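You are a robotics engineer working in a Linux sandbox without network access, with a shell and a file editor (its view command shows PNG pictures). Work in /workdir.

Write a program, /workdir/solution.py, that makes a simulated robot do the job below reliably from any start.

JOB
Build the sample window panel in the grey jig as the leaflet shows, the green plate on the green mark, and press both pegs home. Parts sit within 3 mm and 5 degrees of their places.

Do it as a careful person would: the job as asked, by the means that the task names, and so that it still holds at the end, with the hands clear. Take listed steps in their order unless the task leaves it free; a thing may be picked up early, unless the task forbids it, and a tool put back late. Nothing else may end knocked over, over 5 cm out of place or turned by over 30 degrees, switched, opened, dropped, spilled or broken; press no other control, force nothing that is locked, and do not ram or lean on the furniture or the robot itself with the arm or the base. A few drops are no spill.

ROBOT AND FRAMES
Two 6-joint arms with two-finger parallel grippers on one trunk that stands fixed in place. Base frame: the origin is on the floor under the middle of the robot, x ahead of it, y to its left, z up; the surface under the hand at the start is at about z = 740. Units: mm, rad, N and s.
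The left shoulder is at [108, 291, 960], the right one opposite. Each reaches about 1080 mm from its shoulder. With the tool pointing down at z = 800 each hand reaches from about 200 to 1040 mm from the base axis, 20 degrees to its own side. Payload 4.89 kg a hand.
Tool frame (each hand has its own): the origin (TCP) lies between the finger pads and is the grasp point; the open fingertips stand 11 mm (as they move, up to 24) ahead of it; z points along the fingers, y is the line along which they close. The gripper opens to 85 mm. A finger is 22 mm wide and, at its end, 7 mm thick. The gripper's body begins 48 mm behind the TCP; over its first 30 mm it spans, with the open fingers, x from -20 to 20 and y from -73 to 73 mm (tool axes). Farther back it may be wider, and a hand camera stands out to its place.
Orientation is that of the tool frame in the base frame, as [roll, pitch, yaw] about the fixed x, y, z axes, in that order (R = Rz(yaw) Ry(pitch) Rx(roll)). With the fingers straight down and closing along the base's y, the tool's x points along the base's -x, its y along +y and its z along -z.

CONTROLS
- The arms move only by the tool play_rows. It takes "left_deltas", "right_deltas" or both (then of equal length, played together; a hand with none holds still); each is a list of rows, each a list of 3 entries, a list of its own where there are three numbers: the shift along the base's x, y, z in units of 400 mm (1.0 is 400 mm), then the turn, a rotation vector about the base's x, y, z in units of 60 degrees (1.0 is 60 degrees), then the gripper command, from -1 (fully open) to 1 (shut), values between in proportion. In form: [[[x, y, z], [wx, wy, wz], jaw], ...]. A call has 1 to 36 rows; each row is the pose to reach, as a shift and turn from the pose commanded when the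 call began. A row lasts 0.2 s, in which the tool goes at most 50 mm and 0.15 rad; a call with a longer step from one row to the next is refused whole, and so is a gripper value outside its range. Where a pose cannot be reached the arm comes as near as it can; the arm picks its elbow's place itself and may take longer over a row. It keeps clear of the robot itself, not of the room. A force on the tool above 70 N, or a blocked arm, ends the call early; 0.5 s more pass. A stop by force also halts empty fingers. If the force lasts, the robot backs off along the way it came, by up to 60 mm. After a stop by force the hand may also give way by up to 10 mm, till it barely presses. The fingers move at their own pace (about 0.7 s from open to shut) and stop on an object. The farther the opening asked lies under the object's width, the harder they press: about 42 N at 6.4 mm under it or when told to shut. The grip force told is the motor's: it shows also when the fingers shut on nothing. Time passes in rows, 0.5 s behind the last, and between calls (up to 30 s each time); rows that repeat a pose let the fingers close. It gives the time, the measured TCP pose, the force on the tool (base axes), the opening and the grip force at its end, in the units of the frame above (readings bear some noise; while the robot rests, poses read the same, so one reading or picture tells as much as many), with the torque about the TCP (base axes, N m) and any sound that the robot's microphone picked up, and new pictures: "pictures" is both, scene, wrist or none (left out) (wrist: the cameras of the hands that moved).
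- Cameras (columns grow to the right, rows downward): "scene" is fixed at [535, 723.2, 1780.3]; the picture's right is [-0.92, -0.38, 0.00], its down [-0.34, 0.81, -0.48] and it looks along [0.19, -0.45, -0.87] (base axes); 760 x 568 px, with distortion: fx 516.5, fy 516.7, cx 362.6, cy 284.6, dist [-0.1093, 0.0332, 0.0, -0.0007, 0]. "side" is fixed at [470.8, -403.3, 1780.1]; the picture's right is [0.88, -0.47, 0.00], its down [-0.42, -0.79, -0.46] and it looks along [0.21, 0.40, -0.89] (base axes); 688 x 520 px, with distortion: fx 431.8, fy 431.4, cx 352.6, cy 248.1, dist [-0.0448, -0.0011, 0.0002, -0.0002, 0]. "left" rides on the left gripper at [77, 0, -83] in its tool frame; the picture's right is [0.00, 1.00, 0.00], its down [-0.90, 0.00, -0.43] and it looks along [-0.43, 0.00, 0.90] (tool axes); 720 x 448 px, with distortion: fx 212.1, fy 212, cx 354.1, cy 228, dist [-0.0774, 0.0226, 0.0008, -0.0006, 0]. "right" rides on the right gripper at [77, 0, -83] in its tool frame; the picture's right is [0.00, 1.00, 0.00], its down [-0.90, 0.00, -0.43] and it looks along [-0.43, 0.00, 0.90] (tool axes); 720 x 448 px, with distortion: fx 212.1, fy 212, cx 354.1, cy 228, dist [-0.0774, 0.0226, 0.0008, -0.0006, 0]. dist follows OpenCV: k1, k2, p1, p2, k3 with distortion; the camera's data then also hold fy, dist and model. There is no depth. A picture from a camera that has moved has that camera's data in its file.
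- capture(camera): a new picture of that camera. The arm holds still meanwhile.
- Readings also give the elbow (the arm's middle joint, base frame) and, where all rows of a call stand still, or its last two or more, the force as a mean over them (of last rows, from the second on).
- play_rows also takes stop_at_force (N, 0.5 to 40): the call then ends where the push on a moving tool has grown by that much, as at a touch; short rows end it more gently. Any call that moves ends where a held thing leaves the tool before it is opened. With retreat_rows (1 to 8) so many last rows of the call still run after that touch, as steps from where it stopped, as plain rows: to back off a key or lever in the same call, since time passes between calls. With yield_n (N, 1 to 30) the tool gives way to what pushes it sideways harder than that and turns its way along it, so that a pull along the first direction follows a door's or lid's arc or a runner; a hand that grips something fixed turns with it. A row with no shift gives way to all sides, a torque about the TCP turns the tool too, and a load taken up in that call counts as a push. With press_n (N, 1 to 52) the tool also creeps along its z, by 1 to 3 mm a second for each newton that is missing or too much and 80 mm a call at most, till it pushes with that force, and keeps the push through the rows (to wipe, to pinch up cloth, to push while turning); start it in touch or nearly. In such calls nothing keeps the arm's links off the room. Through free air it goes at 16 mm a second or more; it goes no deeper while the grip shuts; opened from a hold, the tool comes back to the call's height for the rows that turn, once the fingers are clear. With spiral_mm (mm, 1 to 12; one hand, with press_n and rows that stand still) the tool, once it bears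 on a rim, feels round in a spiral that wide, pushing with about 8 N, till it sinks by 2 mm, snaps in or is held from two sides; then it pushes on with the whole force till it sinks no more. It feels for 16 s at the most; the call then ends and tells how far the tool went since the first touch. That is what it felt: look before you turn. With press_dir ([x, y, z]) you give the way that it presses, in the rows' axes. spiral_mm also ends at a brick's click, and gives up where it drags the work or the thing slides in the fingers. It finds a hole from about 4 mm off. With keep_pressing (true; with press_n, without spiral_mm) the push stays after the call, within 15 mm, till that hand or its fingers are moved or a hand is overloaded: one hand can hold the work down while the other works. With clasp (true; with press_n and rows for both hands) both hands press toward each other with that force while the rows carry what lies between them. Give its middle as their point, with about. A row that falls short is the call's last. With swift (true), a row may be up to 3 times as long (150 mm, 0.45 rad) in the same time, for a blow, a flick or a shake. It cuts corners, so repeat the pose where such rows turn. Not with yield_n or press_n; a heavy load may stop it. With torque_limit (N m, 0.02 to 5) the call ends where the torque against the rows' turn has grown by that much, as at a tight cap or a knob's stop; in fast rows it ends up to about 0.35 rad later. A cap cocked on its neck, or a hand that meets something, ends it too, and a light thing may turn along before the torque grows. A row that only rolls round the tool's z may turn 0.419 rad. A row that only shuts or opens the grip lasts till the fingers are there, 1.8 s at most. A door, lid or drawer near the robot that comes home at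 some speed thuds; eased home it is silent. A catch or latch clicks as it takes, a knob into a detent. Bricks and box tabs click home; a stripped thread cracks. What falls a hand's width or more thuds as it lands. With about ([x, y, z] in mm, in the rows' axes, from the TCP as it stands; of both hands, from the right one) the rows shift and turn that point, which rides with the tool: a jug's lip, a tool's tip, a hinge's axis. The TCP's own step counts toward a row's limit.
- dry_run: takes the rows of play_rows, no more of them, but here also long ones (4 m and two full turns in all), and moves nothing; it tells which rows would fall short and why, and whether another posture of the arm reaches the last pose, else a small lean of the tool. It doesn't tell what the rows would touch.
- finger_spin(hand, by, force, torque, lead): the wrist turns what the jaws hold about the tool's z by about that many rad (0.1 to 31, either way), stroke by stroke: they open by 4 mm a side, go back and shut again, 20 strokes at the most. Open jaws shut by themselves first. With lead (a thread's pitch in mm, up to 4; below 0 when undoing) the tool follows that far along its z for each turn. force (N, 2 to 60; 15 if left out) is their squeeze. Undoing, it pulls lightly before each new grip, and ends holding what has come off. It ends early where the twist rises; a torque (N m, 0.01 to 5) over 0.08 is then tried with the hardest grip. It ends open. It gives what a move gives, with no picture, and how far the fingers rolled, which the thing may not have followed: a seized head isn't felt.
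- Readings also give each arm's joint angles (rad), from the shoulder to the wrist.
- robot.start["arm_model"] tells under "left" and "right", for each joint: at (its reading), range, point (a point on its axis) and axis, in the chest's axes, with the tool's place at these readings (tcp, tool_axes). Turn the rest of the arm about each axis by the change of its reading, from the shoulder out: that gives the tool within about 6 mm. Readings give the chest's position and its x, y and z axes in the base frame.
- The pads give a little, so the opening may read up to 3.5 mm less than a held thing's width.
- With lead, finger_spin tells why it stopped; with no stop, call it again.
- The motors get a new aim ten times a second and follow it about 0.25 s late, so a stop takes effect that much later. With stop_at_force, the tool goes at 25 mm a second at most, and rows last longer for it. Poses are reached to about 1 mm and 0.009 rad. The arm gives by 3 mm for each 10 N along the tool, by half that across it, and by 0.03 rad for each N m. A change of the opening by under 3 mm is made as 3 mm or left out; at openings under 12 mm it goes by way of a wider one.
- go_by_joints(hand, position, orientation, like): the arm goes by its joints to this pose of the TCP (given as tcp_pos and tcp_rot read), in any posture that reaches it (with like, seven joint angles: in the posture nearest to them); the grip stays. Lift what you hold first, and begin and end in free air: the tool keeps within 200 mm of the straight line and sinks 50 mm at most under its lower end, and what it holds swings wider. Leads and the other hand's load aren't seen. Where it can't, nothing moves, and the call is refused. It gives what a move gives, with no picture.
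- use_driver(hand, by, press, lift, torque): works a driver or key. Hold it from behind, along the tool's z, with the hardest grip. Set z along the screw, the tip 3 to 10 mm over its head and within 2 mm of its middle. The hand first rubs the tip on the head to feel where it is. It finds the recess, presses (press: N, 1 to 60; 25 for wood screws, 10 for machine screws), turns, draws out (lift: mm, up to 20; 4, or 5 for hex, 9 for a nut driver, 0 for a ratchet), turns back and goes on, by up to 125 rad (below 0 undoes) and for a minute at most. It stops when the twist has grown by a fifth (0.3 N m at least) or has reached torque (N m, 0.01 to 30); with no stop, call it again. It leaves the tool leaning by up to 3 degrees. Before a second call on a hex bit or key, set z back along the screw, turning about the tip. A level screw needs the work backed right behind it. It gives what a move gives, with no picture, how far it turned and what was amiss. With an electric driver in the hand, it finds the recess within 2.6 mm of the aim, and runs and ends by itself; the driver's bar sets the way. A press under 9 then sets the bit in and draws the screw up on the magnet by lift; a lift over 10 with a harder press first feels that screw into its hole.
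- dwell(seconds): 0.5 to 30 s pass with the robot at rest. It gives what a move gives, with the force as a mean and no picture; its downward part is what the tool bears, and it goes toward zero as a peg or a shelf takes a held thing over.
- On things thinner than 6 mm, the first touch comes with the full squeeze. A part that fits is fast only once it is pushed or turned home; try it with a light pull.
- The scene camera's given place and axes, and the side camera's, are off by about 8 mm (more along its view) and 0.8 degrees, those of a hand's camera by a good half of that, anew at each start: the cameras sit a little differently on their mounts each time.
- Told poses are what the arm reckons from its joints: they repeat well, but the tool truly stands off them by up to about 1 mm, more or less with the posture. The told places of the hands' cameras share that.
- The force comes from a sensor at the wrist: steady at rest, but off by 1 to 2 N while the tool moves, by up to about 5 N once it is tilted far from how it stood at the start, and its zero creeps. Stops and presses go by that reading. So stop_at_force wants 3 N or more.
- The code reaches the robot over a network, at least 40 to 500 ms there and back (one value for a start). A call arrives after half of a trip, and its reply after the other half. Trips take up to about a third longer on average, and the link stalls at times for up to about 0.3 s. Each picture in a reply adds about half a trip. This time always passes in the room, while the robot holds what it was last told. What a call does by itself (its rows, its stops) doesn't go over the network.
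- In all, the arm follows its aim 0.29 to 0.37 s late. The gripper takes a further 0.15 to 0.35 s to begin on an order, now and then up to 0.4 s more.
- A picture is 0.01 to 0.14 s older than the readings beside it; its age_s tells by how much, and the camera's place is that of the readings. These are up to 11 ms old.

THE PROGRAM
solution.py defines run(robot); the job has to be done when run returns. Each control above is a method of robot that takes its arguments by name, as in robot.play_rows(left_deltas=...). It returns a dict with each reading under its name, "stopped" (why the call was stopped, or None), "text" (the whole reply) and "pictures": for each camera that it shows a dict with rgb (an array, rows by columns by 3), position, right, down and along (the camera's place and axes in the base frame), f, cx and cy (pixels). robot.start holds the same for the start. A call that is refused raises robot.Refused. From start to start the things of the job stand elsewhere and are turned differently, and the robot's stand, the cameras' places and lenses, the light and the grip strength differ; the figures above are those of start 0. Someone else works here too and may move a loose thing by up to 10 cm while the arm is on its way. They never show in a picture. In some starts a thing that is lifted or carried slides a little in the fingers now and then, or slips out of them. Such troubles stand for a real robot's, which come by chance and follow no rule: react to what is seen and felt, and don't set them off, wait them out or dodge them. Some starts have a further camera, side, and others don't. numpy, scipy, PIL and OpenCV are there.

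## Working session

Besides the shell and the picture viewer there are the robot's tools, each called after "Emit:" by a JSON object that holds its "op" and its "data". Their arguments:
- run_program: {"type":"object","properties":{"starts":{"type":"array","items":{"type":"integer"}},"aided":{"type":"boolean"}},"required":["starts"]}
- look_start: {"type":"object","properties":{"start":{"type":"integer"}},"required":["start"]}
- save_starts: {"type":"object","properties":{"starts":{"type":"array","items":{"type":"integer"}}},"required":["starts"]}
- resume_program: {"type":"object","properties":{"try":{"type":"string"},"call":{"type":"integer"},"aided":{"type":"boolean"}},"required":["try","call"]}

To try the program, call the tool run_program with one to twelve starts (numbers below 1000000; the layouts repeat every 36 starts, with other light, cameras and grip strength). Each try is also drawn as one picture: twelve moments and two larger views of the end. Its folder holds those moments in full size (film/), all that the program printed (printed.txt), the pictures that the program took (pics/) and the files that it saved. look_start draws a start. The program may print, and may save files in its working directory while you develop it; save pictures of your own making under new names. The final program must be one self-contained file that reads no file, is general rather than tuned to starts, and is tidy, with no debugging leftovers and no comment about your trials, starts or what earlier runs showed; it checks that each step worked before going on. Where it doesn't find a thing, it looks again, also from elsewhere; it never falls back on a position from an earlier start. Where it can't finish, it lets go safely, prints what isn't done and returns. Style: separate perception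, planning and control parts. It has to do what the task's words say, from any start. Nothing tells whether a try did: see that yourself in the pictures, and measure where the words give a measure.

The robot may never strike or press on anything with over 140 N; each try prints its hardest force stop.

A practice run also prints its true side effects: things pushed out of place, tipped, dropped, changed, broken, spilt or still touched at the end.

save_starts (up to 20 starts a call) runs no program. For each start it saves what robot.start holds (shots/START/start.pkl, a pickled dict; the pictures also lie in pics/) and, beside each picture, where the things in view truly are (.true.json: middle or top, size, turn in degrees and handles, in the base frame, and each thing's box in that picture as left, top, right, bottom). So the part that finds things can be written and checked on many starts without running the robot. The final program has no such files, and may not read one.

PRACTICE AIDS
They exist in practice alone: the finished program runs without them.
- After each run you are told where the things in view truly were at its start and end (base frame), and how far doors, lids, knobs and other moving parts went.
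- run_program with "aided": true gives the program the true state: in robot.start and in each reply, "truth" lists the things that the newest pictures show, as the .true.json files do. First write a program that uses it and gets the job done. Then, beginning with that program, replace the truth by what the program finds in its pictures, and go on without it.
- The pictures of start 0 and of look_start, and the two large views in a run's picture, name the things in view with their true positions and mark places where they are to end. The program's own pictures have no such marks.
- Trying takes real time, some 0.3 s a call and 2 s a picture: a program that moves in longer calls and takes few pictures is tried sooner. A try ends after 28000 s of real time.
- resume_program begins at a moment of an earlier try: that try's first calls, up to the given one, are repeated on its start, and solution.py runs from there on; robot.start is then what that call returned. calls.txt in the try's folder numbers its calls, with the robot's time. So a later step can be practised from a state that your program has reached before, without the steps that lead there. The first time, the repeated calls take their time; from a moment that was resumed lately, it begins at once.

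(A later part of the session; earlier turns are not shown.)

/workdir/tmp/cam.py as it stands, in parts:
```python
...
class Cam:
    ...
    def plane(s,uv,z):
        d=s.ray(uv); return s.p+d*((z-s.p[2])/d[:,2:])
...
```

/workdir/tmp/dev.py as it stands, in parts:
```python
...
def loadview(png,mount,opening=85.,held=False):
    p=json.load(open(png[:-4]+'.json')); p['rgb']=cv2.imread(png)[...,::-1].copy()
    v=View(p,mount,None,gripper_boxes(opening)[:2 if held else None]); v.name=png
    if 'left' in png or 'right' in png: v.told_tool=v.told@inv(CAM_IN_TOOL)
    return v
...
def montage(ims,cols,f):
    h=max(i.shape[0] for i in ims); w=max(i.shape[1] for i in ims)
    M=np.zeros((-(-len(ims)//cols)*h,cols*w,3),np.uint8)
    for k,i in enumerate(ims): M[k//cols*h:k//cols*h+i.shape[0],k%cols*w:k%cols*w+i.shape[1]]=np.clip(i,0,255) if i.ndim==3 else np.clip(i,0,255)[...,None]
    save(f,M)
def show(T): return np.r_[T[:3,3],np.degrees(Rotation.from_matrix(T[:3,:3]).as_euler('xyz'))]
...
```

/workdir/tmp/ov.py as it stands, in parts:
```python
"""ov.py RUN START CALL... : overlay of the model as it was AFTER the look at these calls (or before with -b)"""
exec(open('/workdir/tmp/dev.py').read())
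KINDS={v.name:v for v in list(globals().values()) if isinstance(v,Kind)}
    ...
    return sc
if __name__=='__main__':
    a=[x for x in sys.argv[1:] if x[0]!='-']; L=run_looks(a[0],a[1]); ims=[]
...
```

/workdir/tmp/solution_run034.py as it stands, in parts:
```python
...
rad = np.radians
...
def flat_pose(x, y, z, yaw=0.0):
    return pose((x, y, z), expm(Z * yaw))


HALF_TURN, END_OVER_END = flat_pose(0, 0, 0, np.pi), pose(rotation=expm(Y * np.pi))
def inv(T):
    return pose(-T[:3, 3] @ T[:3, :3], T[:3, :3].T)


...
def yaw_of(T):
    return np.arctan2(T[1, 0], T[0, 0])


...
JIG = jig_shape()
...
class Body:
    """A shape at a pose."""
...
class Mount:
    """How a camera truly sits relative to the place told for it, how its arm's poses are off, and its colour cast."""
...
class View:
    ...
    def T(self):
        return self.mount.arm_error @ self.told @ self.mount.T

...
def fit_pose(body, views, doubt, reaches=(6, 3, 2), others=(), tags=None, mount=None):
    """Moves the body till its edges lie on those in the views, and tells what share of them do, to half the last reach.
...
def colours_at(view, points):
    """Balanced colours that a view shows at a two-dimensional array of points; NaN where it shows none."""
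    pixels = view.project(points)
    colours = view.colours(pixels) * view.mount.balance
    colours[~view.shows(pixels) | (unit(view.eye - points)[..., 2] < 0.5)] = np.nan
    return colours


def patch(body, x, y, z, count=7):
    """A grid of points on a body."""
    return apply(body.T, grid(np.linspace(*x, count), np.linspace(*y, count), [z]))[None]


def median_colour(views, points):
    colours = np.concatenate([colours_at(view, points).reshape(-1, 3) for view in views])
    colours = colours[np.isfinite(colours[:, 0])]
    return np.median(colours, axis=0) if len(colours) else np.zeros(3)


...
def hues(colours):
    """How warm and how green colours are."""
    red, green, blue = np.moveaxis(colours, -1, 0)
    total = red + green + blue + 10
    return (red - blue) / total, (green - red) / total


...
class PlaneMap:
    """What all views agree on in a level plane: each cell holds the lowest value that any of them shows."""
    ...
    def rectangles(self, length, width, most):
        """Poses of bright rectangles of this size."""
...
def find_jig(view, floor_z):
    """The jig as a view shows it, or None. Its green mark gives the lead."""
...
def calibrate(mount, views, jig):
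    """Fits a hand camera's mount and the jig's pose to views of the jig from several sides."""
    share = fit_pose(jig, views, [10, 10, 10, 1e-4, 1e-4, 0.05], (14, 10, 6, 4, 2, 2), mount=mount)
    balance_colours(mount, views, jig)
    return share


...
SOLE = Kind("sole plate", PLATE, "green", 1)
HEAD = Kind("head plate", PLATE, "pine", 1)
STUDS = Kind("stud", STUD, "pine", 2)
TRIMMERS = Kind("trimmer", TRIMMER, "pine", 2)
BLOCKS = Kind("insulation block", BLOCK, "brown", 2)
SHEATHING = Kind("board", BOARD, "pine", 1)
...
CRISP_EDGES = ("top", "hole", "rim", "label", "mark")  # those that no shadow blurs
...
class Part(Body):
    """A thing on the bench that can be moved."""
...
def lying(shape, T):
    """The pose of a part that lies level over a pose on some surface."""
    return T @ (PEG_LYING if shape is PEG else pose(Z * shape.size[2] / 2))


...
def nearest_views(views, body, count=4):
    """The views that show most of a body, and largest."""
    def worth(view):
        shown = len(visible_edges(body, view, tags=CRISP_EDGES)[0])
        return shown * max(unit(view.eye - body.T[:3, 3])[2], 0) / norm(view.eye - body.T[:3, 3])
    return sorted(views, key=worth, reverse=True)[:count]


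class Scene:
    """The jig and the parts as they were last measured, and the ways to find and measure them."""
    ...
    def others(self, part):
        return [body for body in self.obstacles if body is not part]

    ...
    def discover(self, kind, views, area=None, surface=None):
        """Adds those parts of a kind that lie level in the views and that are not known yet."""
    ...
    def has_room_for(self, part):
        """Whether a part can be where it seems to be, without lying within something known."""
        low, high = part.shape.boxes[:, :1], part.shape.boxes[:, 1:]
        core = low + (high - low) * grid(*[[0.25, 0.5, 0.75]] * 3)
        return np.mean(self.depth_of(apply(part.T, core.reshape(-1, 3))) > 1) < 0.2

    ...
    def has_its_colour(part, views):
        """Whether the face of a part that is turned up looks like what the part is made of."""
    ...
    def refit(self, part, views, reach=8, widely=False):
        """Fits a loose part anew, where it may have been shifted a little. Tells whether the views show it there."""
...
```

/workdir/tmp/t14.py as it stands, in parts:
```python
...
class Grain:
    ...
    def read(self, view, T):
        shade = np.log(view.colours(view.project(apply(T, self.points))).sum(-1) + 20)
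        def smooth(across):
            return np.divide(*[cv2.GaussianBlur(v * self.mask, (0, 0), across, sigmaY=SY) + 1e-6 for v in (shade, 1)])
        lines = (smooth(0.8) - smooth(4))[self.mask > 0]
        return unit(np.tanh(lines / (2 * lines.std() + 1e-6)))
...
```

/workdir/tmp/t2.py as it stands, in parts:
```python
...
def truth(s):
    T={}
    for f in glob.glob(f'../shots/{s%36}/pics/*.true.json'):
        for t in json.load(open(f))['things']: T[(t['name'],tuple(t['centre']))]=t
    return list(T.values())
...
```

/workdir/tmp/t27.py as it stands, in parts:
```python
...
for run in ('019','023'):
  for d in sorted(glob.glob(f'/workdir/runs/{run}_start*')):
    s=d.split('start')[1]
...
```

```bash
cd /workdir; md5sum solution.py tmp/solution_run034.py; ls runs/035_start3602/film; ls runs/035_start3602/pics | grep png | tail -32 | tr '\n' ' '; echo; ls runs/035_start3607/pics | grep png | sed -n 20,75p | tr '\n' ' '
```

```text
2ac46482bb78aa2d77c265559efebeba  solution.py
2ac46482bb78aa2d77c265559efebeba  tmp/solution_run034.py
00_0s.png
01_42s.png
02_99s.png
03_141s.png
04_198s.png
05_276s.png
06_343s.png
07_479s.png
08_672s.png
09_882s.png
10_978s.png
11_1117s.png
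367_right.png 369_right.png 372_right.png 375_right.png 392_right.png 395_right.png 398_right.png 410_right.png 412_right.png 414_right.png 416_right.png 419_right.png 422_right.png 428_right.png 431_left.png 433_left.png 435_left.png 437_left.png 439_left.png 441_left.png 443_left.png 445_left.png 453_left.png 464_left.png 472_left.png 474_left.png 486_right.png 488_right.png 490_right.png 492_right.png 500_right.png 512_right.png 
042_right.png 047_left.png 049_left.png 053_left.png 056_left.png 073_left.png 077_left.png 081_left.png 083_left.png 087_left.png 098_right.png 101_right.png 104_right.png 108_right.png 125_right.png 130_right.png 133_left.png 135_left.png 139_left.png 142_left.png 164_left.png 168_left.png 173_left.png 177_left.png 180_right.png 184_right.png 186_right.png 188_right.png 190_right.png 192_right.png 195_right.png 200_left.png 202_left.png 204_left.png 206_left.png 210_right.png 212_right.png 214_right.png 217_left.png 219_left.png 222_left.png 224_left.png 227_right.png 229_right.png 231_right.png 235_left.png 237_left.png 239_left.png 241_left.png 243_left.png 245_left.png 249_left.png 251_left.png 254_left.png 257_left.png 279_left.png 
```

View /workdir/runs/035_start3602/film.png

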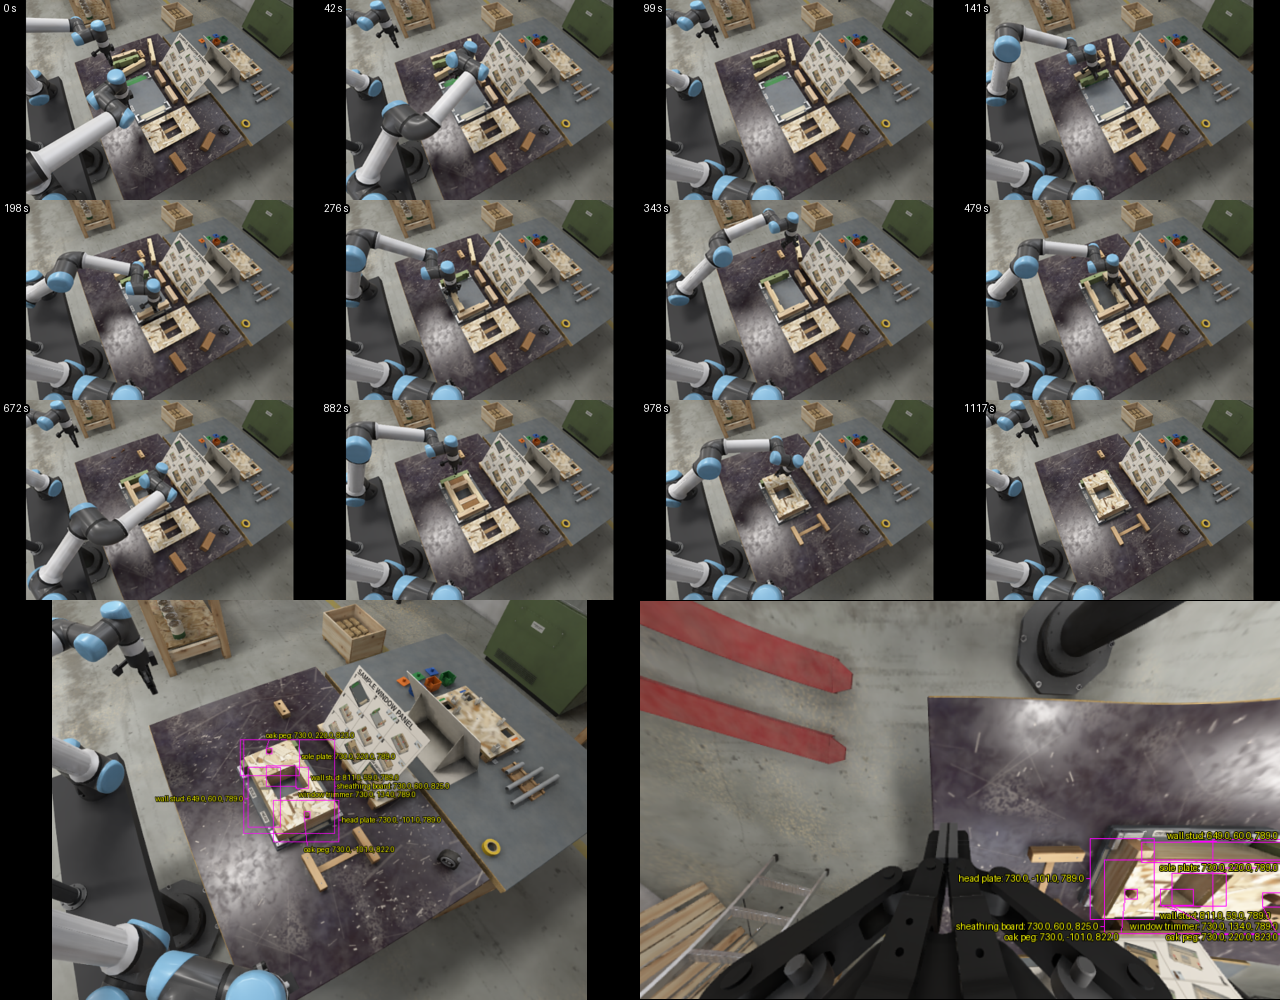

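```bash
cd /workdir/runs && python3 - <<'EOF'
import cv2,numpy as np
def m(d,names,cols,out):
    ims=[]
    for n in names:
        im=cv2.imread(f'{d}/pics/{n}.png'); cv2.putText(im,n,(5,22),0,.7,(0,255,255),2); ims.append(im)
    ims+=[ims[0]*0]*(-len(ims)%cols)
    cv2.imwrite(out,np.vstack([np.hstack(ims[i:i+cols]) for i in range(0,len(ims),cols)]))
m('035_start3602',['410_right','412_right'],2,'/workdir/tmp/c1.png')
m('035_start3607',['177_left','180_right','184_right','186_right','200_left','206_left','217_left','249_left'],2,'/workdir/tmp/c2.png')
EOF
ls -la /workdir/tmp/c1.png /workdir/tmp/c2.png; sed -n 150,235p 035_start3607/calls.txt | cut -c1-90 | grep -n capture | head -50
```

```text
-rw-r--r-- 1 agent agent  916677 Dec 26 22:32 /workdir/tmp/c1.png
-rw-r--r-- 1 agent agent 3852656 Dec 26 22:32 /workdir/tmp/c2.png
1:150 328.1 s capture
4:153 333.1 s capture
6:155 338.1 s capture
8:157 341.2 s capture
10:159 344.8 s capture
12:161 348.4 s capture
14:163 351.6 s capture
18:167 391.8 s capture
20:169 394.4 s capture
22:171 398.0 s capture
24:173 400.6 s capture
27:176 409.9 s capture
29:178 413.5 s capture
31:180 415.9 s capture
34:183 428.2 s capture
36:185 430.7 s capture
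38:187 434.3 s capture
40:189 436.9 s capture
43:192 446.9 s capture
45:194 450.4 s capture
47:196 452.8 s capture
50:199 464.4 s capture
52:201 466.9 s capture
54:203 470.5 s capture
56:205 473.1 s capture
58:207 480.5 s capture
60:209 482.5 s capture
63:212 489.9 s capture
65:214 491.7 s capture
68:217 496.4 s capture
71:220 502.2 s capture
```

View /workdir/tmp/c1.png

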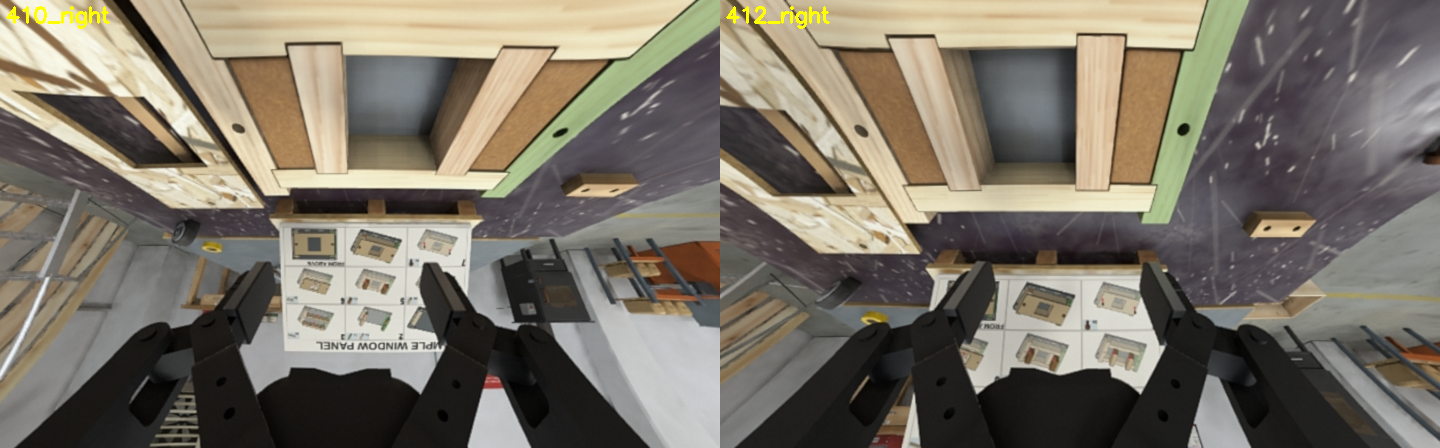

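View /workdir/tmp/c2.png

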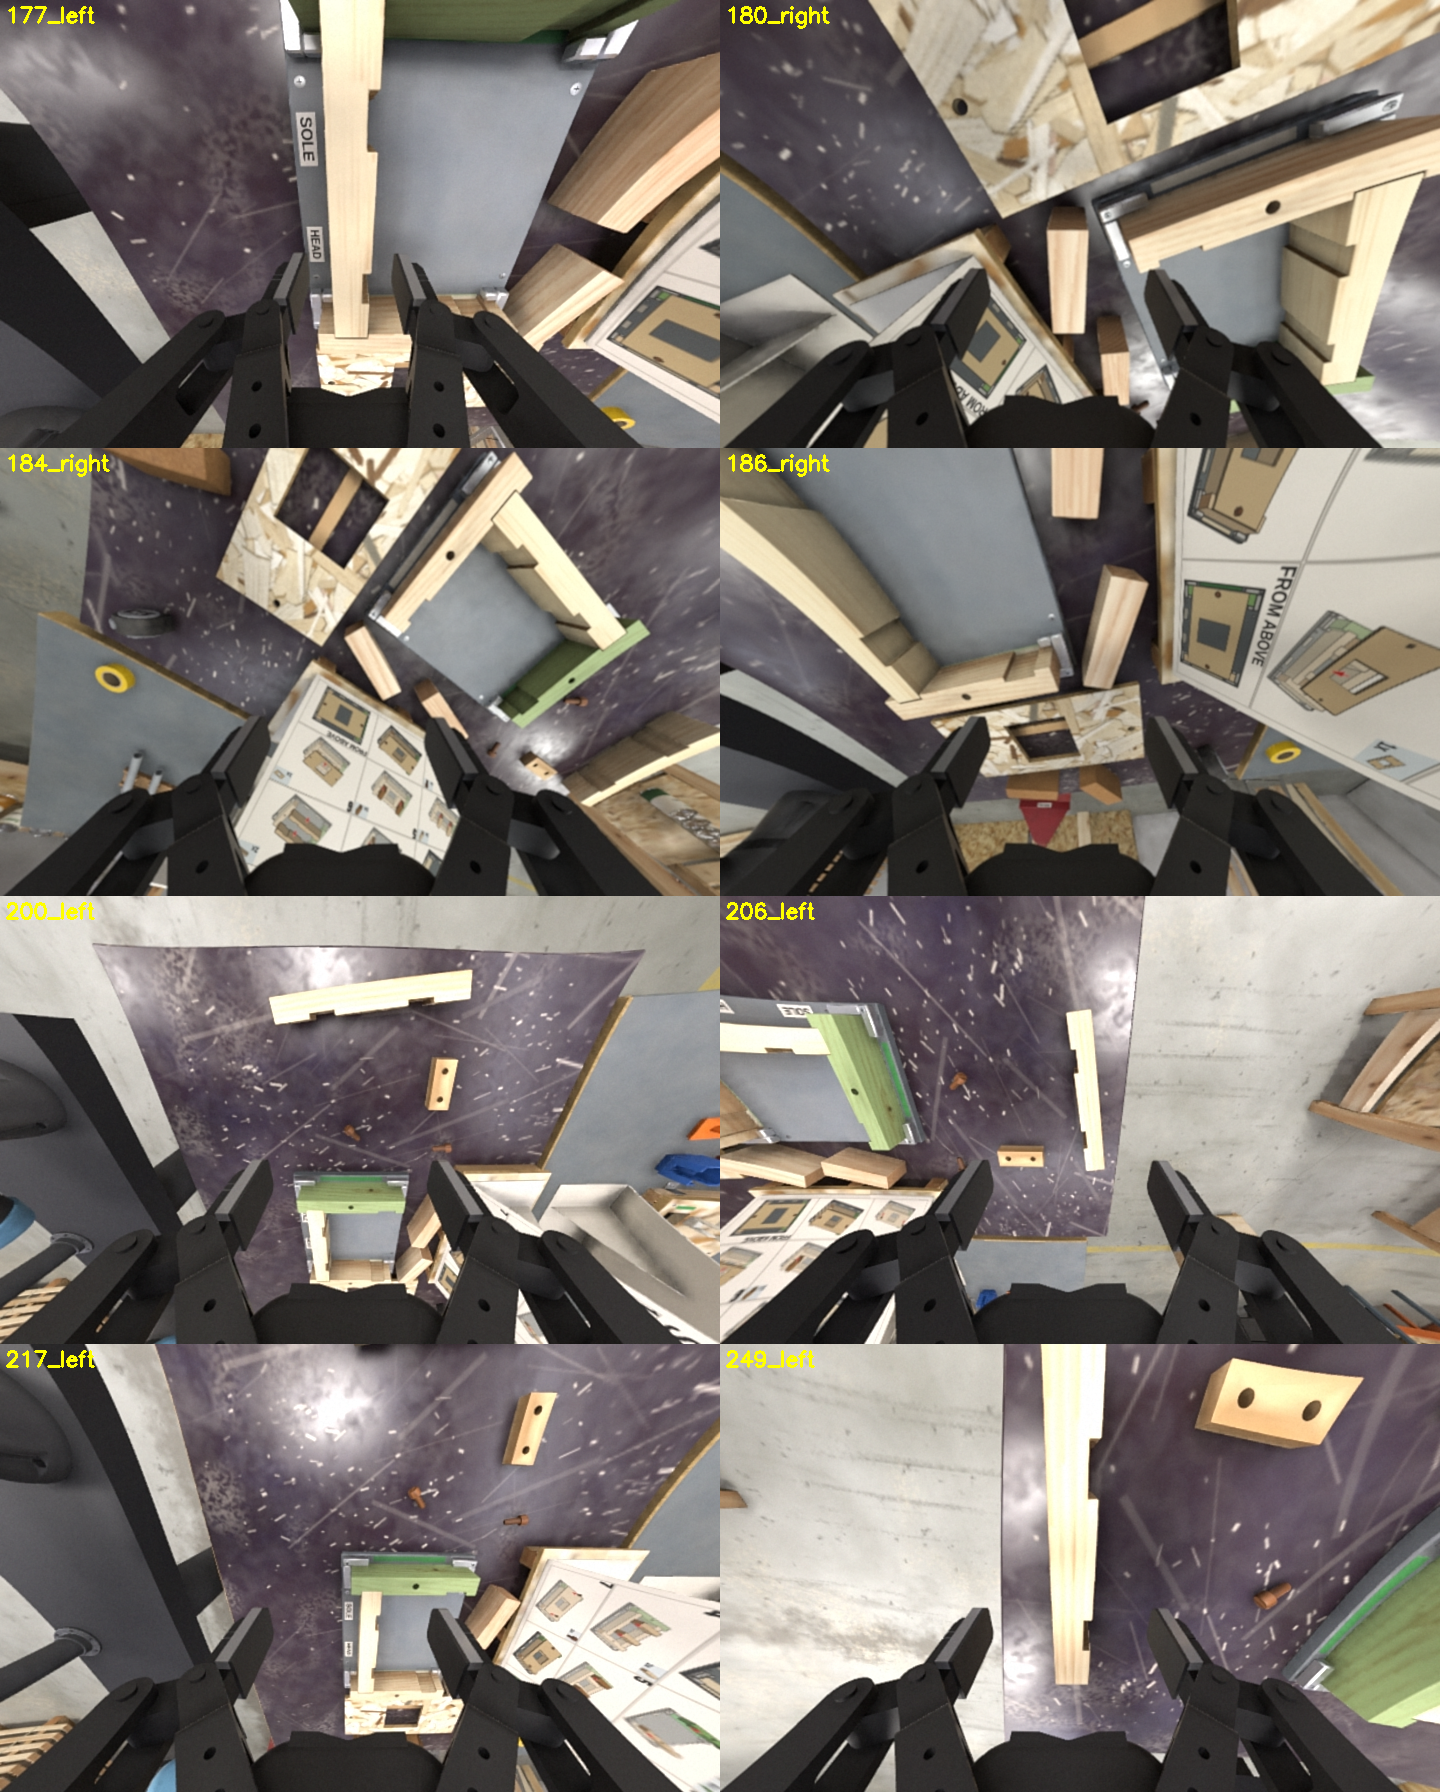

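```bash
cd /workdir/tmp && cat > t59.py <<'EOF'
"""replay of the survey from saved pictures: t59.py RUN/START..."""
exec(open('/workdir/tmp/dev.py').read())
def pics(d): return [f for f in sorted(glob.glob(f'/workdir/runs/{d}/pics/*.png')) if ('left' in f or 'right' in f) and not f.split('/')[-1].startswith('000')]
def survey(d):
    F=pics(d); M={'left':Mount(),'right':Mount()}; lv=lambda f: loadview(f,M['left' if 'left' in f.split('/')[-1] else 'right'])
    n=next(i for i,f in enumerate(F) if 'right' in f.split('/')[-1])-8; V=[lv(f) for f in F[:n+15]]
    jig=find_jig(V[n-1],758.); jig=Body(JIG,flat_pose(*jig.T[:3,3],yaw_of(jig.T)))
    calibrate(M['left'],V[n:n+4],jig); seen=Body(JIG,jig.T); calibrate(M['right'],V[n+8:n+12],seen); M['right'].arm_error=jig.T@inv(seen.T)
    return Scene(jig),V,F,lv
if __name__=='__main__':
    sc,V,F,lv=survey('035_start3607'); print(len(V),show(sc.jig.T))
    sc.discover(SHEATHING,V)
    def trace(kind,views,sc):
        size=kind.shape.size; plane=PlaneMap(views,sc.table_z+size[2],sc.bench,woodiness,sc.parts)
        for g in plane.rectangles(*size[:2],8):
            part=Part(kind,lying(kind.shape,flat_pose(*g[:2,3],sc.table_z,yaw_of(g)))); near=nearest_views(views,part)
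            trial=[Body(part.shape,T) for T in (part.T,part.T@HALF_TURN)]
            sh=[fit_pose(t,near,[10,10,1,.003,.003,.1],(6,3,3,2),sc.others(part),CRISP_EDGES) for t in trial]
            room=sc.has_room_for(part); ok=sc.refit(part,near,6); P=patch(part,(30,60),(-5,5),31.5)
            print(show(g).round()[[0,1,5]],room,np.round(sh,2),ok,sc.has_its_colour(part,near),np.round(hues(median_colour(near,P)),3),median_colour(near,P).round())
        return plane
    a=trace(STUDS,V,sc); print()
    W=[lv(f) for f in F if 200<=int(f.split('/')[-1][:3])<=206]; b=trace(STUDS,W,sc)
    montage([np.nan_to_num(p.values,nan=0)[::-1,::-1] for p in (a,b)],1,'c3.png')
EOF
python3 t59.py
```

```text
16 [681.3   10.78 759.31   0.    -0.     0.09]
[706. 261.   0.] True [0.99 0.74] True True [0.02 0.01] [246. 257. 228.]
[706. 586.  12.] True [0.32 0.36] False True [0.03 0.01] [246. 257. 227.]
[689. 461.  27.] True [0.56 0.6 ] False False [0.05 0.04] [214. 240. 179.]
[ 844. -207.   66.] True [0.65 0.63] True True [ 0.07 -0.03] [232. 214. 188.]
[ 866. -252.   93.] True [0.27 0.25] False True [ 0.08 -0.03] [213. 194. 168.]
[964.  91.  81.] False [0.46 0.41] False True [ 0.04 -0.01] [167. 162. 147.]
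[989. 346.  78.] True [0.74 0.69] True True [ 0.06 -0.01] [245. 237. 202.]
[ 984. -202.  168.] False [0.33 0.27] False True [ 0.05 -0.01] [181. 174. 153.]

[706. 586.  12.] True [0.39 0.36] False True [0.02 0.01] [246. 257. 229.]
[999. 191.  30.] False [0.31 0.26] False False [-0.01  0.01] [246. 257. 257.]
[1024.  151.   48.] False [0.3  0.37] False False [ 0.01 -0.  ] [226. 226. 219.]
[921. 141.  60.] True [0.3  0.27] False True [ 0.05 -0.02] [233. 222. 197.]
```

View /workdir/tmp/c3.png

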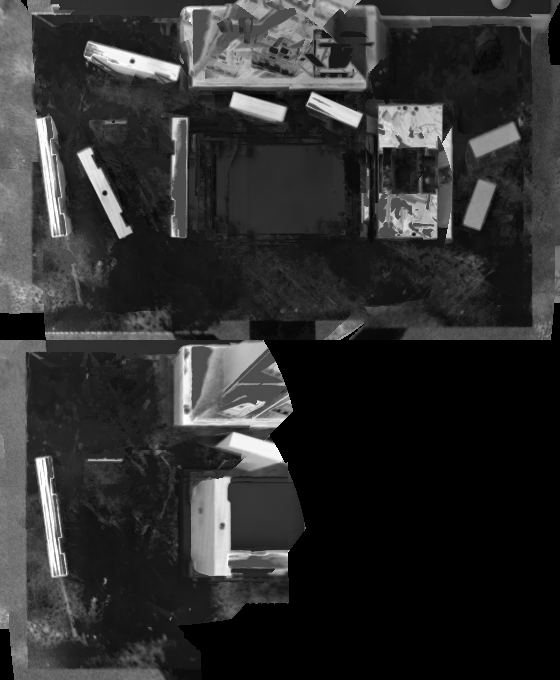

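```bash
cd /workdir/tmp && cat t2.py | head -30; cat > t60.py <<'EOF'
"""cache calibrations of all recorded surveys: t60.py parity"""
__name__='x'; exec(open('t59.py').read())
import os
D={}
for run in ('024','027','028','029','032','034','035','036','037'):
    for d in glob.glob(f'/workdir/runs/{run}_start*'): D[int(d.split('start')[1])]=d.split('/')[-1]
os.makedirs('surv',exist_ok=True)
for s,d in sorted(D.items())[int(sys.argv[1])::2]:
    if os.path.exists(f'surv/{s}.pkl'): continue
    try:
        sc,V,F,lv=survey(d)
        pickle.dump(dict(files=[v.name for v in V],jig=sc.jig.T,mounts={k:(v.mount.T,v.mount.arm_error,v.mount.balance) for k,v in (('left',V[0]),('right',V[-1]))}),open(f'surv/{s}.pkl','wb'))
    except Exception as e: print(d,repr(e))
EOF
(python3 t60.py 0 > r0.txt 2>&1 &); timeout 560 python3 t60.py 1; cat r0.txt; ls surv | wc -l
```

```text
exec(open('dev.py').read())
import re
def truth(s):
    T={}
    for f in glob.glob(f'../shots/{s%36}/pics/*.true.json'):
        for t in json.load(open(f))['things']: T[(t['name'],tuple(t['centre']))]=t
    return list(T.values())
def jig_true(s):
    b=[t for t in truth(s) if t['name']=='sheathing board'][0]['centre']; return np.array([b[0]-45,b[1]+330,758.])
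STARTS=[1,2,3,4,6,7,11,17,18,19,28,33]
def load_survey(s):
    out={}
    for side in('left','right'):
        M=Mount(); out[side]=[loadview(f,M) for f in sorted(glob.glob(f'../runs/007_start{s}/pics/*_{side}.png')) if '/000_' not in f]
    return out
def calibrated(s):
    V=load_survey(s); J={}
    for side in V:
        vs=V[side][:5] if side=='left' else V[side][:4]
        jig=Body(JIG,flat_pose(*jig_true(s)))
        sh=fit_pose(jig,vs,[8,8,2,.003,.003,.05],(14,10,6,4,2,2),mount=vs[0].mount); J[side]=jig
        jig.share=sh
    return V,J
if __name__=='__main__':
  ims=[]
  for s in STARTS:
    V,J=calibrated(s)
    for side in V: print(s,side,'%.2f'%J[side].share,show(J[side].T)-np.r_[jig_true(s),0,0,0],show(V[side][0].mount.T))
    if s in(1,7,18):
        j=jig_true(s); xs=np.arange(j[0]+480,j[0]-350,-2.5); ys=np.arange(j[1]+720,j[1]-720,-2.5)
72
```

```bash
cd /workdir/tmp && cat > t61.py <<'EOF'
"""survey statistics: t61.py parity [starts]; per kind: guess errors and shares of true parts, best share of a false one"""
__name__='x'; exec(open('t2.py').read())
KN={'sole plate':SOLE,'head plate':HEAD,'wall stud':STUDS,'window trimmer':TRIMMERS,'insulation block':BLOCKS,'sheathing board':SHEATHING}
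def load(s):
    c=pickle.load(open(f'surv/{s}.pkl','rb')); M={}
    for k,v in c['mounts'].items(): M[k]=Mount(); M[k].T,M[k].arm_error,M[k].balance=v
    V=[loadview(f,M['left' if 'left' in f.split('/')[-1] else 'right']) for f in c['files']]
    return Scene(Body(JIG,c['jig'])),V,[(KN[t['name']],np.array(t['centre'][:2]),t['yaw']+90*(t['name'][0]=='i')) for t in truth(s) if t['name'] in KN]
ALL=sorted(int(f[5:-4]) for f in glob.glob('surv/*.pkl'))
EOF
cat > t62.py <<'EOF'
exec(open('t61.py').read())
out=[]
for s in ALL:
    sc,V,T=load(s); r=[]
    for k,c,yaw in T:
        if k in (STUDS,HEAD,TRIMMERS):
            p=Part(k,flat_pose(*c,sc.table_z+31.5,rad(yaw))); P=patch(p,(-60,60),(-8,8),31.5)
            C=np.concatenate([colours_at(v,P).reshape(-1,3)/v.mount.balance for v in V]); C=C[np.isfinite(C[:,0])]
            r.append((np.median(C.max(1)),np.mean(C.min(1)>238)))
    r=np.array(r); out.append((round(r[:,1].max(),2),int(r[:,0].min()),int(r[:,0].max()),s))
print([tuple(map(float,o[:1]))+o[1:] for o in sorted(out,reverse=True)])
EOF
python3 t62.py
```

```text
[(0.43, 251, 254, 24), (0.29, 244, 254, 3607), (0.27, 211, 246, 57), (0.26, 223, 251, 2), (0.21, 238, 254, 64), (0.2, 231, 252, 25), (0.19, 226, 253, 3605), (0.17, 233, 253, 10), (0.15, 230, 253, 80), (0.13, 204, 235, 18), (0.08, 217, 228, 45), (0.07, 219, 253, 3606), (0.07, 215, 239, 32), (0.05, 228, 249, 3611), (0.05, 219, 242, 83), (0.03, 219, 236, 31), (0.01, 218, 241, 70), (0.01, 215, 247, 6), (0.01, 211, 242, 3600), (0.01, 181, 203, 132), (0.0, 243, 254, 136), (0.0, 238, 254, 76), (0.0, 236, 254, 79), (0.0, 236, 252, 3612), (0.0, 233, 253, 127), (0.0, 229, 252, 35), (0.0, 228, 254, 27), (0.0, 228, 244, 54), (0.0, 228, 241, 29), (0.0, 227, 246, 3602), (0.0, 225, 252, 134), (0.0, 223, 254, 126), (0.0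, 222, 244, 87), (0.0, 221, 247, 20), (0.0, 221, 246, 34), (0.0, 220, 254, 133), (0.0, 219, 243, 77), (0.0, 219, 237, 23), (0.0, 218, 247, 128), (0.0, 218, 244, 86), (0.0, 217, 241, 9), (0.0, 217, 240, 3608), (0.0, 217, 240, 30), (0.0, 217, 237, 46), (0.0, 217, 233, 33), (0.0, 216, 243, 88), (0.0, 215, 238, 28), (0.0, 215, 235, 74), (0.0, 215, 232, 3610), (0.0, 215, 227, 19), (0.0, 212, 231, 21), (0.0, 212, 226, 58), (0.0, 210, 229, 117), (0.0, 209, 234, 3603), (0.0, 209, 231, 84), (0.0, 209, 227, 55), (0.0, 208, 241, 131), (0.0, 207, 232, 13), (0.0, 207, 222, 130), (0.0, 206, 226, 26), (0.0, 205, 236, 22), (0.0, 205, 225, 3601), (0.0, 200, 218, 37), (0.0, 199, 228, 129), (0.0, 199, 218, 3604), (0.0, 199, 211, 39), (0.0, 197, 226, 42), (0.0, 197, 214, 1), (0.0, 193, 224, 72), (0.0, 192, 216, 135), (0.0, 190, 213, 49), (0.0, 177, 212, 89)]
```

```bash
cd /workdir && md5sum solution.py tmp/solution_run034.py && diff -r src tmp/src_run034 && echo same; wc -l src/*.py solution.py; cat build.sh
```

```text
2ac46482bb78aa2d77c265559efebeba  solution.py
2ac46482bb78aa2d77c265559efebeba  tmp/solution_run034.py
same
   131 src/a_geometry.py
   218 src/b_models.py
   309 src/c_vision.py
   248 src/d_search.py
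   301 src/e_scene.py
    81 src/f_kinematics.py
   393 src/g_planning.py
   130 src/m_control.py
   425 src/n_skills.py
   227 src/z_job.py
  2435 solution.py
  4898 total
#!/bin/bash
# build.sh [dev files appended after the job]; with none, the logging lines are left out
cd /workdir
if [ $# -gt 0 ]; then cat src/[a-z]_*.py "$@" > solution.py
else cat src/[a-z]_*.py | grep -vE '^\s*(log\(|_state\[|_dbg\[)' > solution.py; fi
python3 -c "import ast;ast.parse(open('/workdir/solution.py').read())"
```

```bash
cd /workdir && cat src/d_search.py
```

```text
# ======================================================================================
# Perception: searching the bench
# ======================================================================================

JIG_GREY = np.array([0.945, 1.0, 1.055])
# How warm and how green each material may look. Pine is brownish in the shade and on its end grain.
MATERIALS = {"green": ((0.02, 1), (0.025, 1)), "pine": ((0.015, 1), (-0.089, 0.025)), "brown": ((0.1, 1), (-1, -0.07))}


def colours_at(view, points):
    """Balanced colours that a view shows at a two-dimensional array of points; NaN where it shows none."""
    pixels = view.project(points)
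    colours = view.colours(pixels) * view.mount.balance
    colours[~view.shows(pixels) | (unit(view.eye - points)[..., 2] < 0.5)] = np.nan
    return colours


def patch(body, x, y, z, count=7):
    """A grid of points on a body."""
    return apply(body.T, grid(np.linspace(*x, count), np.linspace(*y, count), [z]))[None]


def median_colour(views, points):
    colours = np.concatenate([colours_at(view, points).reshape(-1, 3) for view in views])
    colours = colours[np.isfinite(colours[:, 0])]
    return np.median(colours, axis=0) if len(colours) else np.zeros(3)


def balance_colours(mount, views, jig):
    grey = median_colour(views, patch(jig, (-90, 90), (-110, 110), 0))
    mount.balance = (mount.balance * JIG_GREY * grey.mean() / grey).astype(np.float32)


def hues(colours):
    """How warm and how green colours are."""
    red, green, blue = np.moveaxis(colours, -1, 0)
    total = red + green + blue + 10
    return (red - blue) / total, (green - red) / total


def looks_like(colour, material):
    return all(low < hue < high for hue, (low, high) in zip(hues(colour), MATERIALS[material]))


def woodiness(colours):
    """Brightness, dimmed where the colour is too cool for wood or cork."""
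    return colours.max(-1) * np.clip((hues(colours)[0] + 0.02) / 0.04, 0.3, 1)


def greenness(colours):
    return 600 * np.clip(hues(colours)[1], 0, 0.3)


def brownness(colours):
    warm, green = hues(colours)
    return 1200 * np.clip(np.minimum(warm, -1.6 * green) - 0.04, 0, 0.12)


def in_brown(view):
    """The view with only its brownness left, in which the shaded side of a peg stands out from a dark table."""
    tinted = copy.copy(view)
    tinted.image = np.repeat(brownness(view.image * view.mount.balance)[..., None] / 2, 3, axis=2)
    return tinted


class PlaneMap:
    """What all views agree on in a level plane: each cell holds the lowest value that any of them shows."""

    def __init__(self, views, z, area, feature, known=(), cell=2.5):
        self.corner, self.cell, self.z = np.array([area[0][0], area[1][0]]), cell, z
        xs, ys = np.arange(*area[0], cell), np.arange(*area[1], cell)
        points = np.stack(np.broadcast_arrays(xs[:, None], ys[None, :], z), -1)
        cells, values = points.reshape(-1, 3), np.full(points[..., 0].size, np.nan, np.float32)
        taller = [body for body in known if body.top > z + 25]
        for view in views:
            seen = feature(colours_at(view, points)).ravel()
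            for body in taller:
                shown, local = np.flatnonzero(seen < np.nan_to_num(values, nan=np.inf)), inv(body.T)
                seen[shown[sight_blocked(body.shape.boxes, apply(local, view.eye), apply(local, cells[shown]))]] = np.nan
            values = np.fmin(values, seen)
        for body in known:
            values[box_distance(body.shape.boxes, apply(inv(body.T), cells)) < 3] = 0
        self.values = values.reshape(points.shape[:2])

    def search(self, inside, outside, spacing, most, turn_step=rad(3)):
        """Poses at which all inside strips are high and all outside strips low, best first.

        Strips are (x range, y range) in the frame of the thing sought, which may be turned by half a turn.
        """
        strips = [grid(*[np.linspace(*span, int(np.clip(np.ptp(span) / 8, 2, 8))) for span in strip])
                  for strip in inside + outside]
        starts, sizes = np.cumsum([0] + [len(s) for s in strips[:-1]]), np.array([len(s) for s in strips])
        samples = np.concatenate(strips)
        border = int(norm(samples, axis=1).max() / self.cell) + 2
        seen = np.pad(np.isfinite(self.values), border).astype(np.float32)
        values = np.pad(np.nan_to_num(self.values), border).astype(np.float32)
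        solid = norm(samples[:starts[len(inside)]], axis=1).min() < 30
        likely = cv2.blur(values, (5, 5)) > 45 if solid else np.pad(np.ones(self.values.shape, bool), border)
        rows, columns = np.nonzero(likely & (seen > 0))
        if not solid:
            rows, columns = (v[(rows % 2 == 0) & (columns % 2 == 0)] for v in (rows, columns))
        centres = rows * values.shape[1] + columns
        best, best_yaw = np.zeros(len(centres)), np.zeros(len(centres))
        for yaw in np.arange(0, np.pi, turn_step):
            offsets = np.rint(samples @ expm(Z * yaw)[:2, :2].T / self.cell).astype(int) @ [values.shape[1], 1]
            cells = centres[:, None] + offsets
            counts = np.add.reduceat(seen.ravel()[cells], starts, axis=1)
            means = np.add.reduceat(values.ravel()[cells], starts, axis=1) / np.maximum(counts, 1)
            high, low = means[:, :len(inside)], means[:, len(inside):]
            score = 0.7 * (high.min(1) - low.max(1)) + 0.3 * (high.mean(1) - low.mean(1))
            score = score / (high.mean(1) + 40) * ((counts / sizes).min(1) > 0.3)
            best, best_yaw = np.maximum(best, score), np.where(score > best, yaw, best_yaw)
        places = (np.c_[rows, columns] - border) * self.cell + self.corner
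        found = []
        while len(found) < most and len(best) and best.max() > 0.08:
            i = best.argmax()
            found.append(flat_pose(*places[i], self.z, best_yaw[i]))
            best[norm(places - places[i], axis=1) < spacing] = 0
        return found

    def rectangles(self, length, width, most):
        """Poses of bright rectangles of this size."""
        x, y = length / 2, width / 2
        cuts = np.linspace(-x + 5, x - 5, 5)
        inside = [((a, b), (-y + 9, y - 9)) for a, b in zip(cuts, cuts[1:])]
        inside += [((-x + 5, x - 5), (s * (y - 6), s * (y - 4))) for s in (-1, 1)]
        inside += [((s * (x - 8), s * (x - 4)), (-y + 6, y - 6)) for s in (-1, 1)]
        outside = [((-x, x), (s * (y + 4), s * (y + 8))) for s in (-1, 1)]
        outside += [((s * (x + 4), s * (x + 9)), (-y + 4, y - 4)) for s in (-1, 1)]
        return self.search(inside, outside, 30, most)

    def boards(self, most):
        inside = [((s * 70, s * 172), (-92, 92)) for s in (-1, 1)] + [((-60, 60), (s * 68, s * 93)) for s in (-1, 1)]
        outside = [((-170, 170), (s * 106, s * 112)) for s in (-1, 1)]
        outside += [((s * 186, s * 192), (-90, 90)) for s in (-1, 1)] + [((-48, 48), (-54, 54))]
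        return self.search(inside, outside, 40, most)

    def pegs(self, most):
        inside = [((x - 5, x + 5), (-2.5, 2.5)) for x in (-11, 0, 11)]
        outside = [((-20, 20), (s * 15, s * 19)) for s in (-1, 1)] + [((s * 26, s * 30), (-8, 8)) for s in (-1, 1)]
        return self.search(inside, outside, 20, most, rad(10))


def straight_edges(view):
    """The directions in which a view sees the two ends of each of its long straight edges."""
    found = cv2.createLineSegmentDetector().detect(np.clip(view.image.mean(2), 0, 255).astype(np.uint8))[0]
    ends = np.zeros((1, 2, 2)) if found is None else found.reshape(-1, 2, 2)
    sights = view.sights(ends)
    return sights[(norm(ends[:, 0] - ends[:, 1], axis=1) > 30) & view.shows(ends).all(1) & (sights[..., 2] < 0).all(1)]


def lines_in_space(maps, heights, centre, radius):
    """Straight edges near a place that several views agree on, as their two ends, the most telling first."""
    pairs, shares, lines = grid(heights, heights)[..., None], np.linspace(0.08, 0.92, 6)[:, None], []
    for own in maps:
        for sights in straight_edges(own.view):
            ends = own.view.eye + sights * (pairs - own.view.eye[2]) / sights[:, 2:]
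            ends = ends[(norm(ends[..., :2] - centre[:2], axis=2) < radius).all(1)]
            if len(ends):
                spans = ends[:, 1:] - ends[:, :1]
                support = mean_support(np.concatenate(
                    [other.at(apply(inv(other.view.T), ends[:, :1] + shares * spans), unit(spans) @ other.view.T[:3, :3])
                     for other in maps if other is not own], axis=1), 5)
                best = support.argmax()
                lines.append((support[best] ** 3 * np.sqrt(norm(spans[best])), ends[best]))
    return [ends for _, ends in sorted(lines, key=lambda line: -line[0])]


def poses_along(shape, ends):
    """Poses of a shape that put one of its edges on a line. None of them is upside down."""
    length, along = norm(ends[1] - ends[0]), unit(ends[1] - ends[0])
    line, poses = pose(ends.mean(0), expm(turn_between(X, along))), []
    for axes in (np.roll(np.eye(3), k, axis=0) for k in range(3)):
        size = axes @ shape.size
        if not poses or size[0] > length - 8:
            spare = max(size[0] - length, 0) / 2 + 4
            slides, rolls, ways = grid(np.arange(-spare, spare + 1, 5.0), rad(np.arange(0, 360, 5)), [-1, 1]).T
            corners = np.c_[slides, ways * size[1] / 2, np.full(len(ways), size[2] / 2)]
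            poses.extend(line @ pose(rotation=expm(X * rolls[:, None])) @ pose(corners, axes))
    poses = np.array(poses)
    return np.where(poses[:, 2:3, 2:3] < 0, poses @ END_OVER_END, poses)


def brown_spots(view):
    """How far each pixel lies within something brown, and the directions of the innermost ones."""
    inside = cv2.distanceTransform(np.uint8(in_brown(view).image[..., 0] > 30), cv2.DIST_L2, 5)
    peaks = np.argwhere((inside > 3) & (inside == cv2.dilate(inside, np.ones((9, 9)))))[:, ::-1]
    return inside, view.sights(peaks) if len(peaks) else []


def brown_balls(views, heights, radius, bodies):
    """The middles of brown things about as thick as a ball of this radius, first those that the views agree on best."""
    spots = [brown_spots(view) for view in views]
    points = np.reshape([view.eye + sight * (heights[:, None] - view.eye[2]) / sight[2]
                         for view, (_, sights) in zip(views, spots) for sight in sights if sight[2] < -0.3], (-1, 3))
    agreement = []
    for view, (inside, _) in zip(views, spots):
        pixels = view.project(points)
        thickness = inside[view.cells(pixels)] * apply(inv(view.T), points)[:, 2] / view.focal[0]
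        shown = view.shows(pixels) & ~hidden(points, view, bodies)
        agreement.append(np.where(shown, np.clip(1 - 1.5 * abs(thickness / radius - 1), 0, 1), np.nan))
    scores = mean_support(np.transpose(agreement), 1)
    while scores.max(initial=0) > 0.25:
        best = points[scores.argmax()]
        scores[norm(points - best, axis=1) < 2 * radius] = 0
        yield best


def find_ring(shape, centre, view, doubt):
    """The middle of a level ring that is expected near a point, or None. doubt is sideways and in height."""
    trials = []
    for start in grid([0, -0.8, 0.8], [0, -0.8, 0.8], [0]) * doubt[0]:
        ring = Body(shape, pose(centre + start))
        share = fit_pose(ring, [view], [doubt[0], *doubt, 1e-3, 1e-3, 1e-3], (6, 4, 3, 2))
        trials.append((share - norm(start) / 100, ring.T[:3, 3]))
    share, found = max(trials, key=lambda trial: trial[0])
    return found if share > 0.65 else None


def shows_hole(T, view, bodies):
    """1 if the top of a plate at T is dark where its hole belongs, -1 if it is not, 0 if the view cannot tell."""
    points = apply(T, np.array(circle(2.5, 8) + circle(12, 8)) + Z * TIMBER_HEIGHT / 2)
    pixels = view.project(points)
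    if unit(view.eye - points[0]) @ T[:3, 2] < 0.25 or not view.shows(pixels).all() or hidden(points, view, bodies).any():
        return 0
    shades = view.colours(pixels[None])[0].sum(1)
    return 1 if np.median(shades[:8]) < 0.7 * np.median(shades[8:]) else -1


def find_jig(view, floor_z):
    """The jig as a view shows it, or None. Its green mark gives the lead."""
    marks = PlaneMap([view], floor_z, ((300, 1150), (-500, 700)), greenness).rectangles(200, 37, 3)
    best, best_share = None, 0.78
    for mark, turn, offset in itertools.product(marks, (np.eye(4), HALF_TURN), [np.zeros(3)] + circle(7, 4) + circle(14, 4)):
        jig = Body(JIG, mark @ turn @ pose(offset - Y * PLATE_AT))
        share = fit_pose(jig, [view], [20, 20, 20, 0.02, 0.02, 0.1], (12, 8, 5, 3, 2))
        if share > best_share and len(visible_edges(jig, view)[0]) > 150:
            best, best_share = jig, share
    return best


def calibrate(mount, views, jig):
    """Fits a hand camera's mount and the jig's pose to views of the jig from several sides."""
    share = fit_pose(jig, views, [10, 10, 10, 1e-4, 1e-4, 0.05], (14, 10, 6, 4, 2, 2), mount=mount)
    balance_colours(mount, views, jig)
    return share
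```

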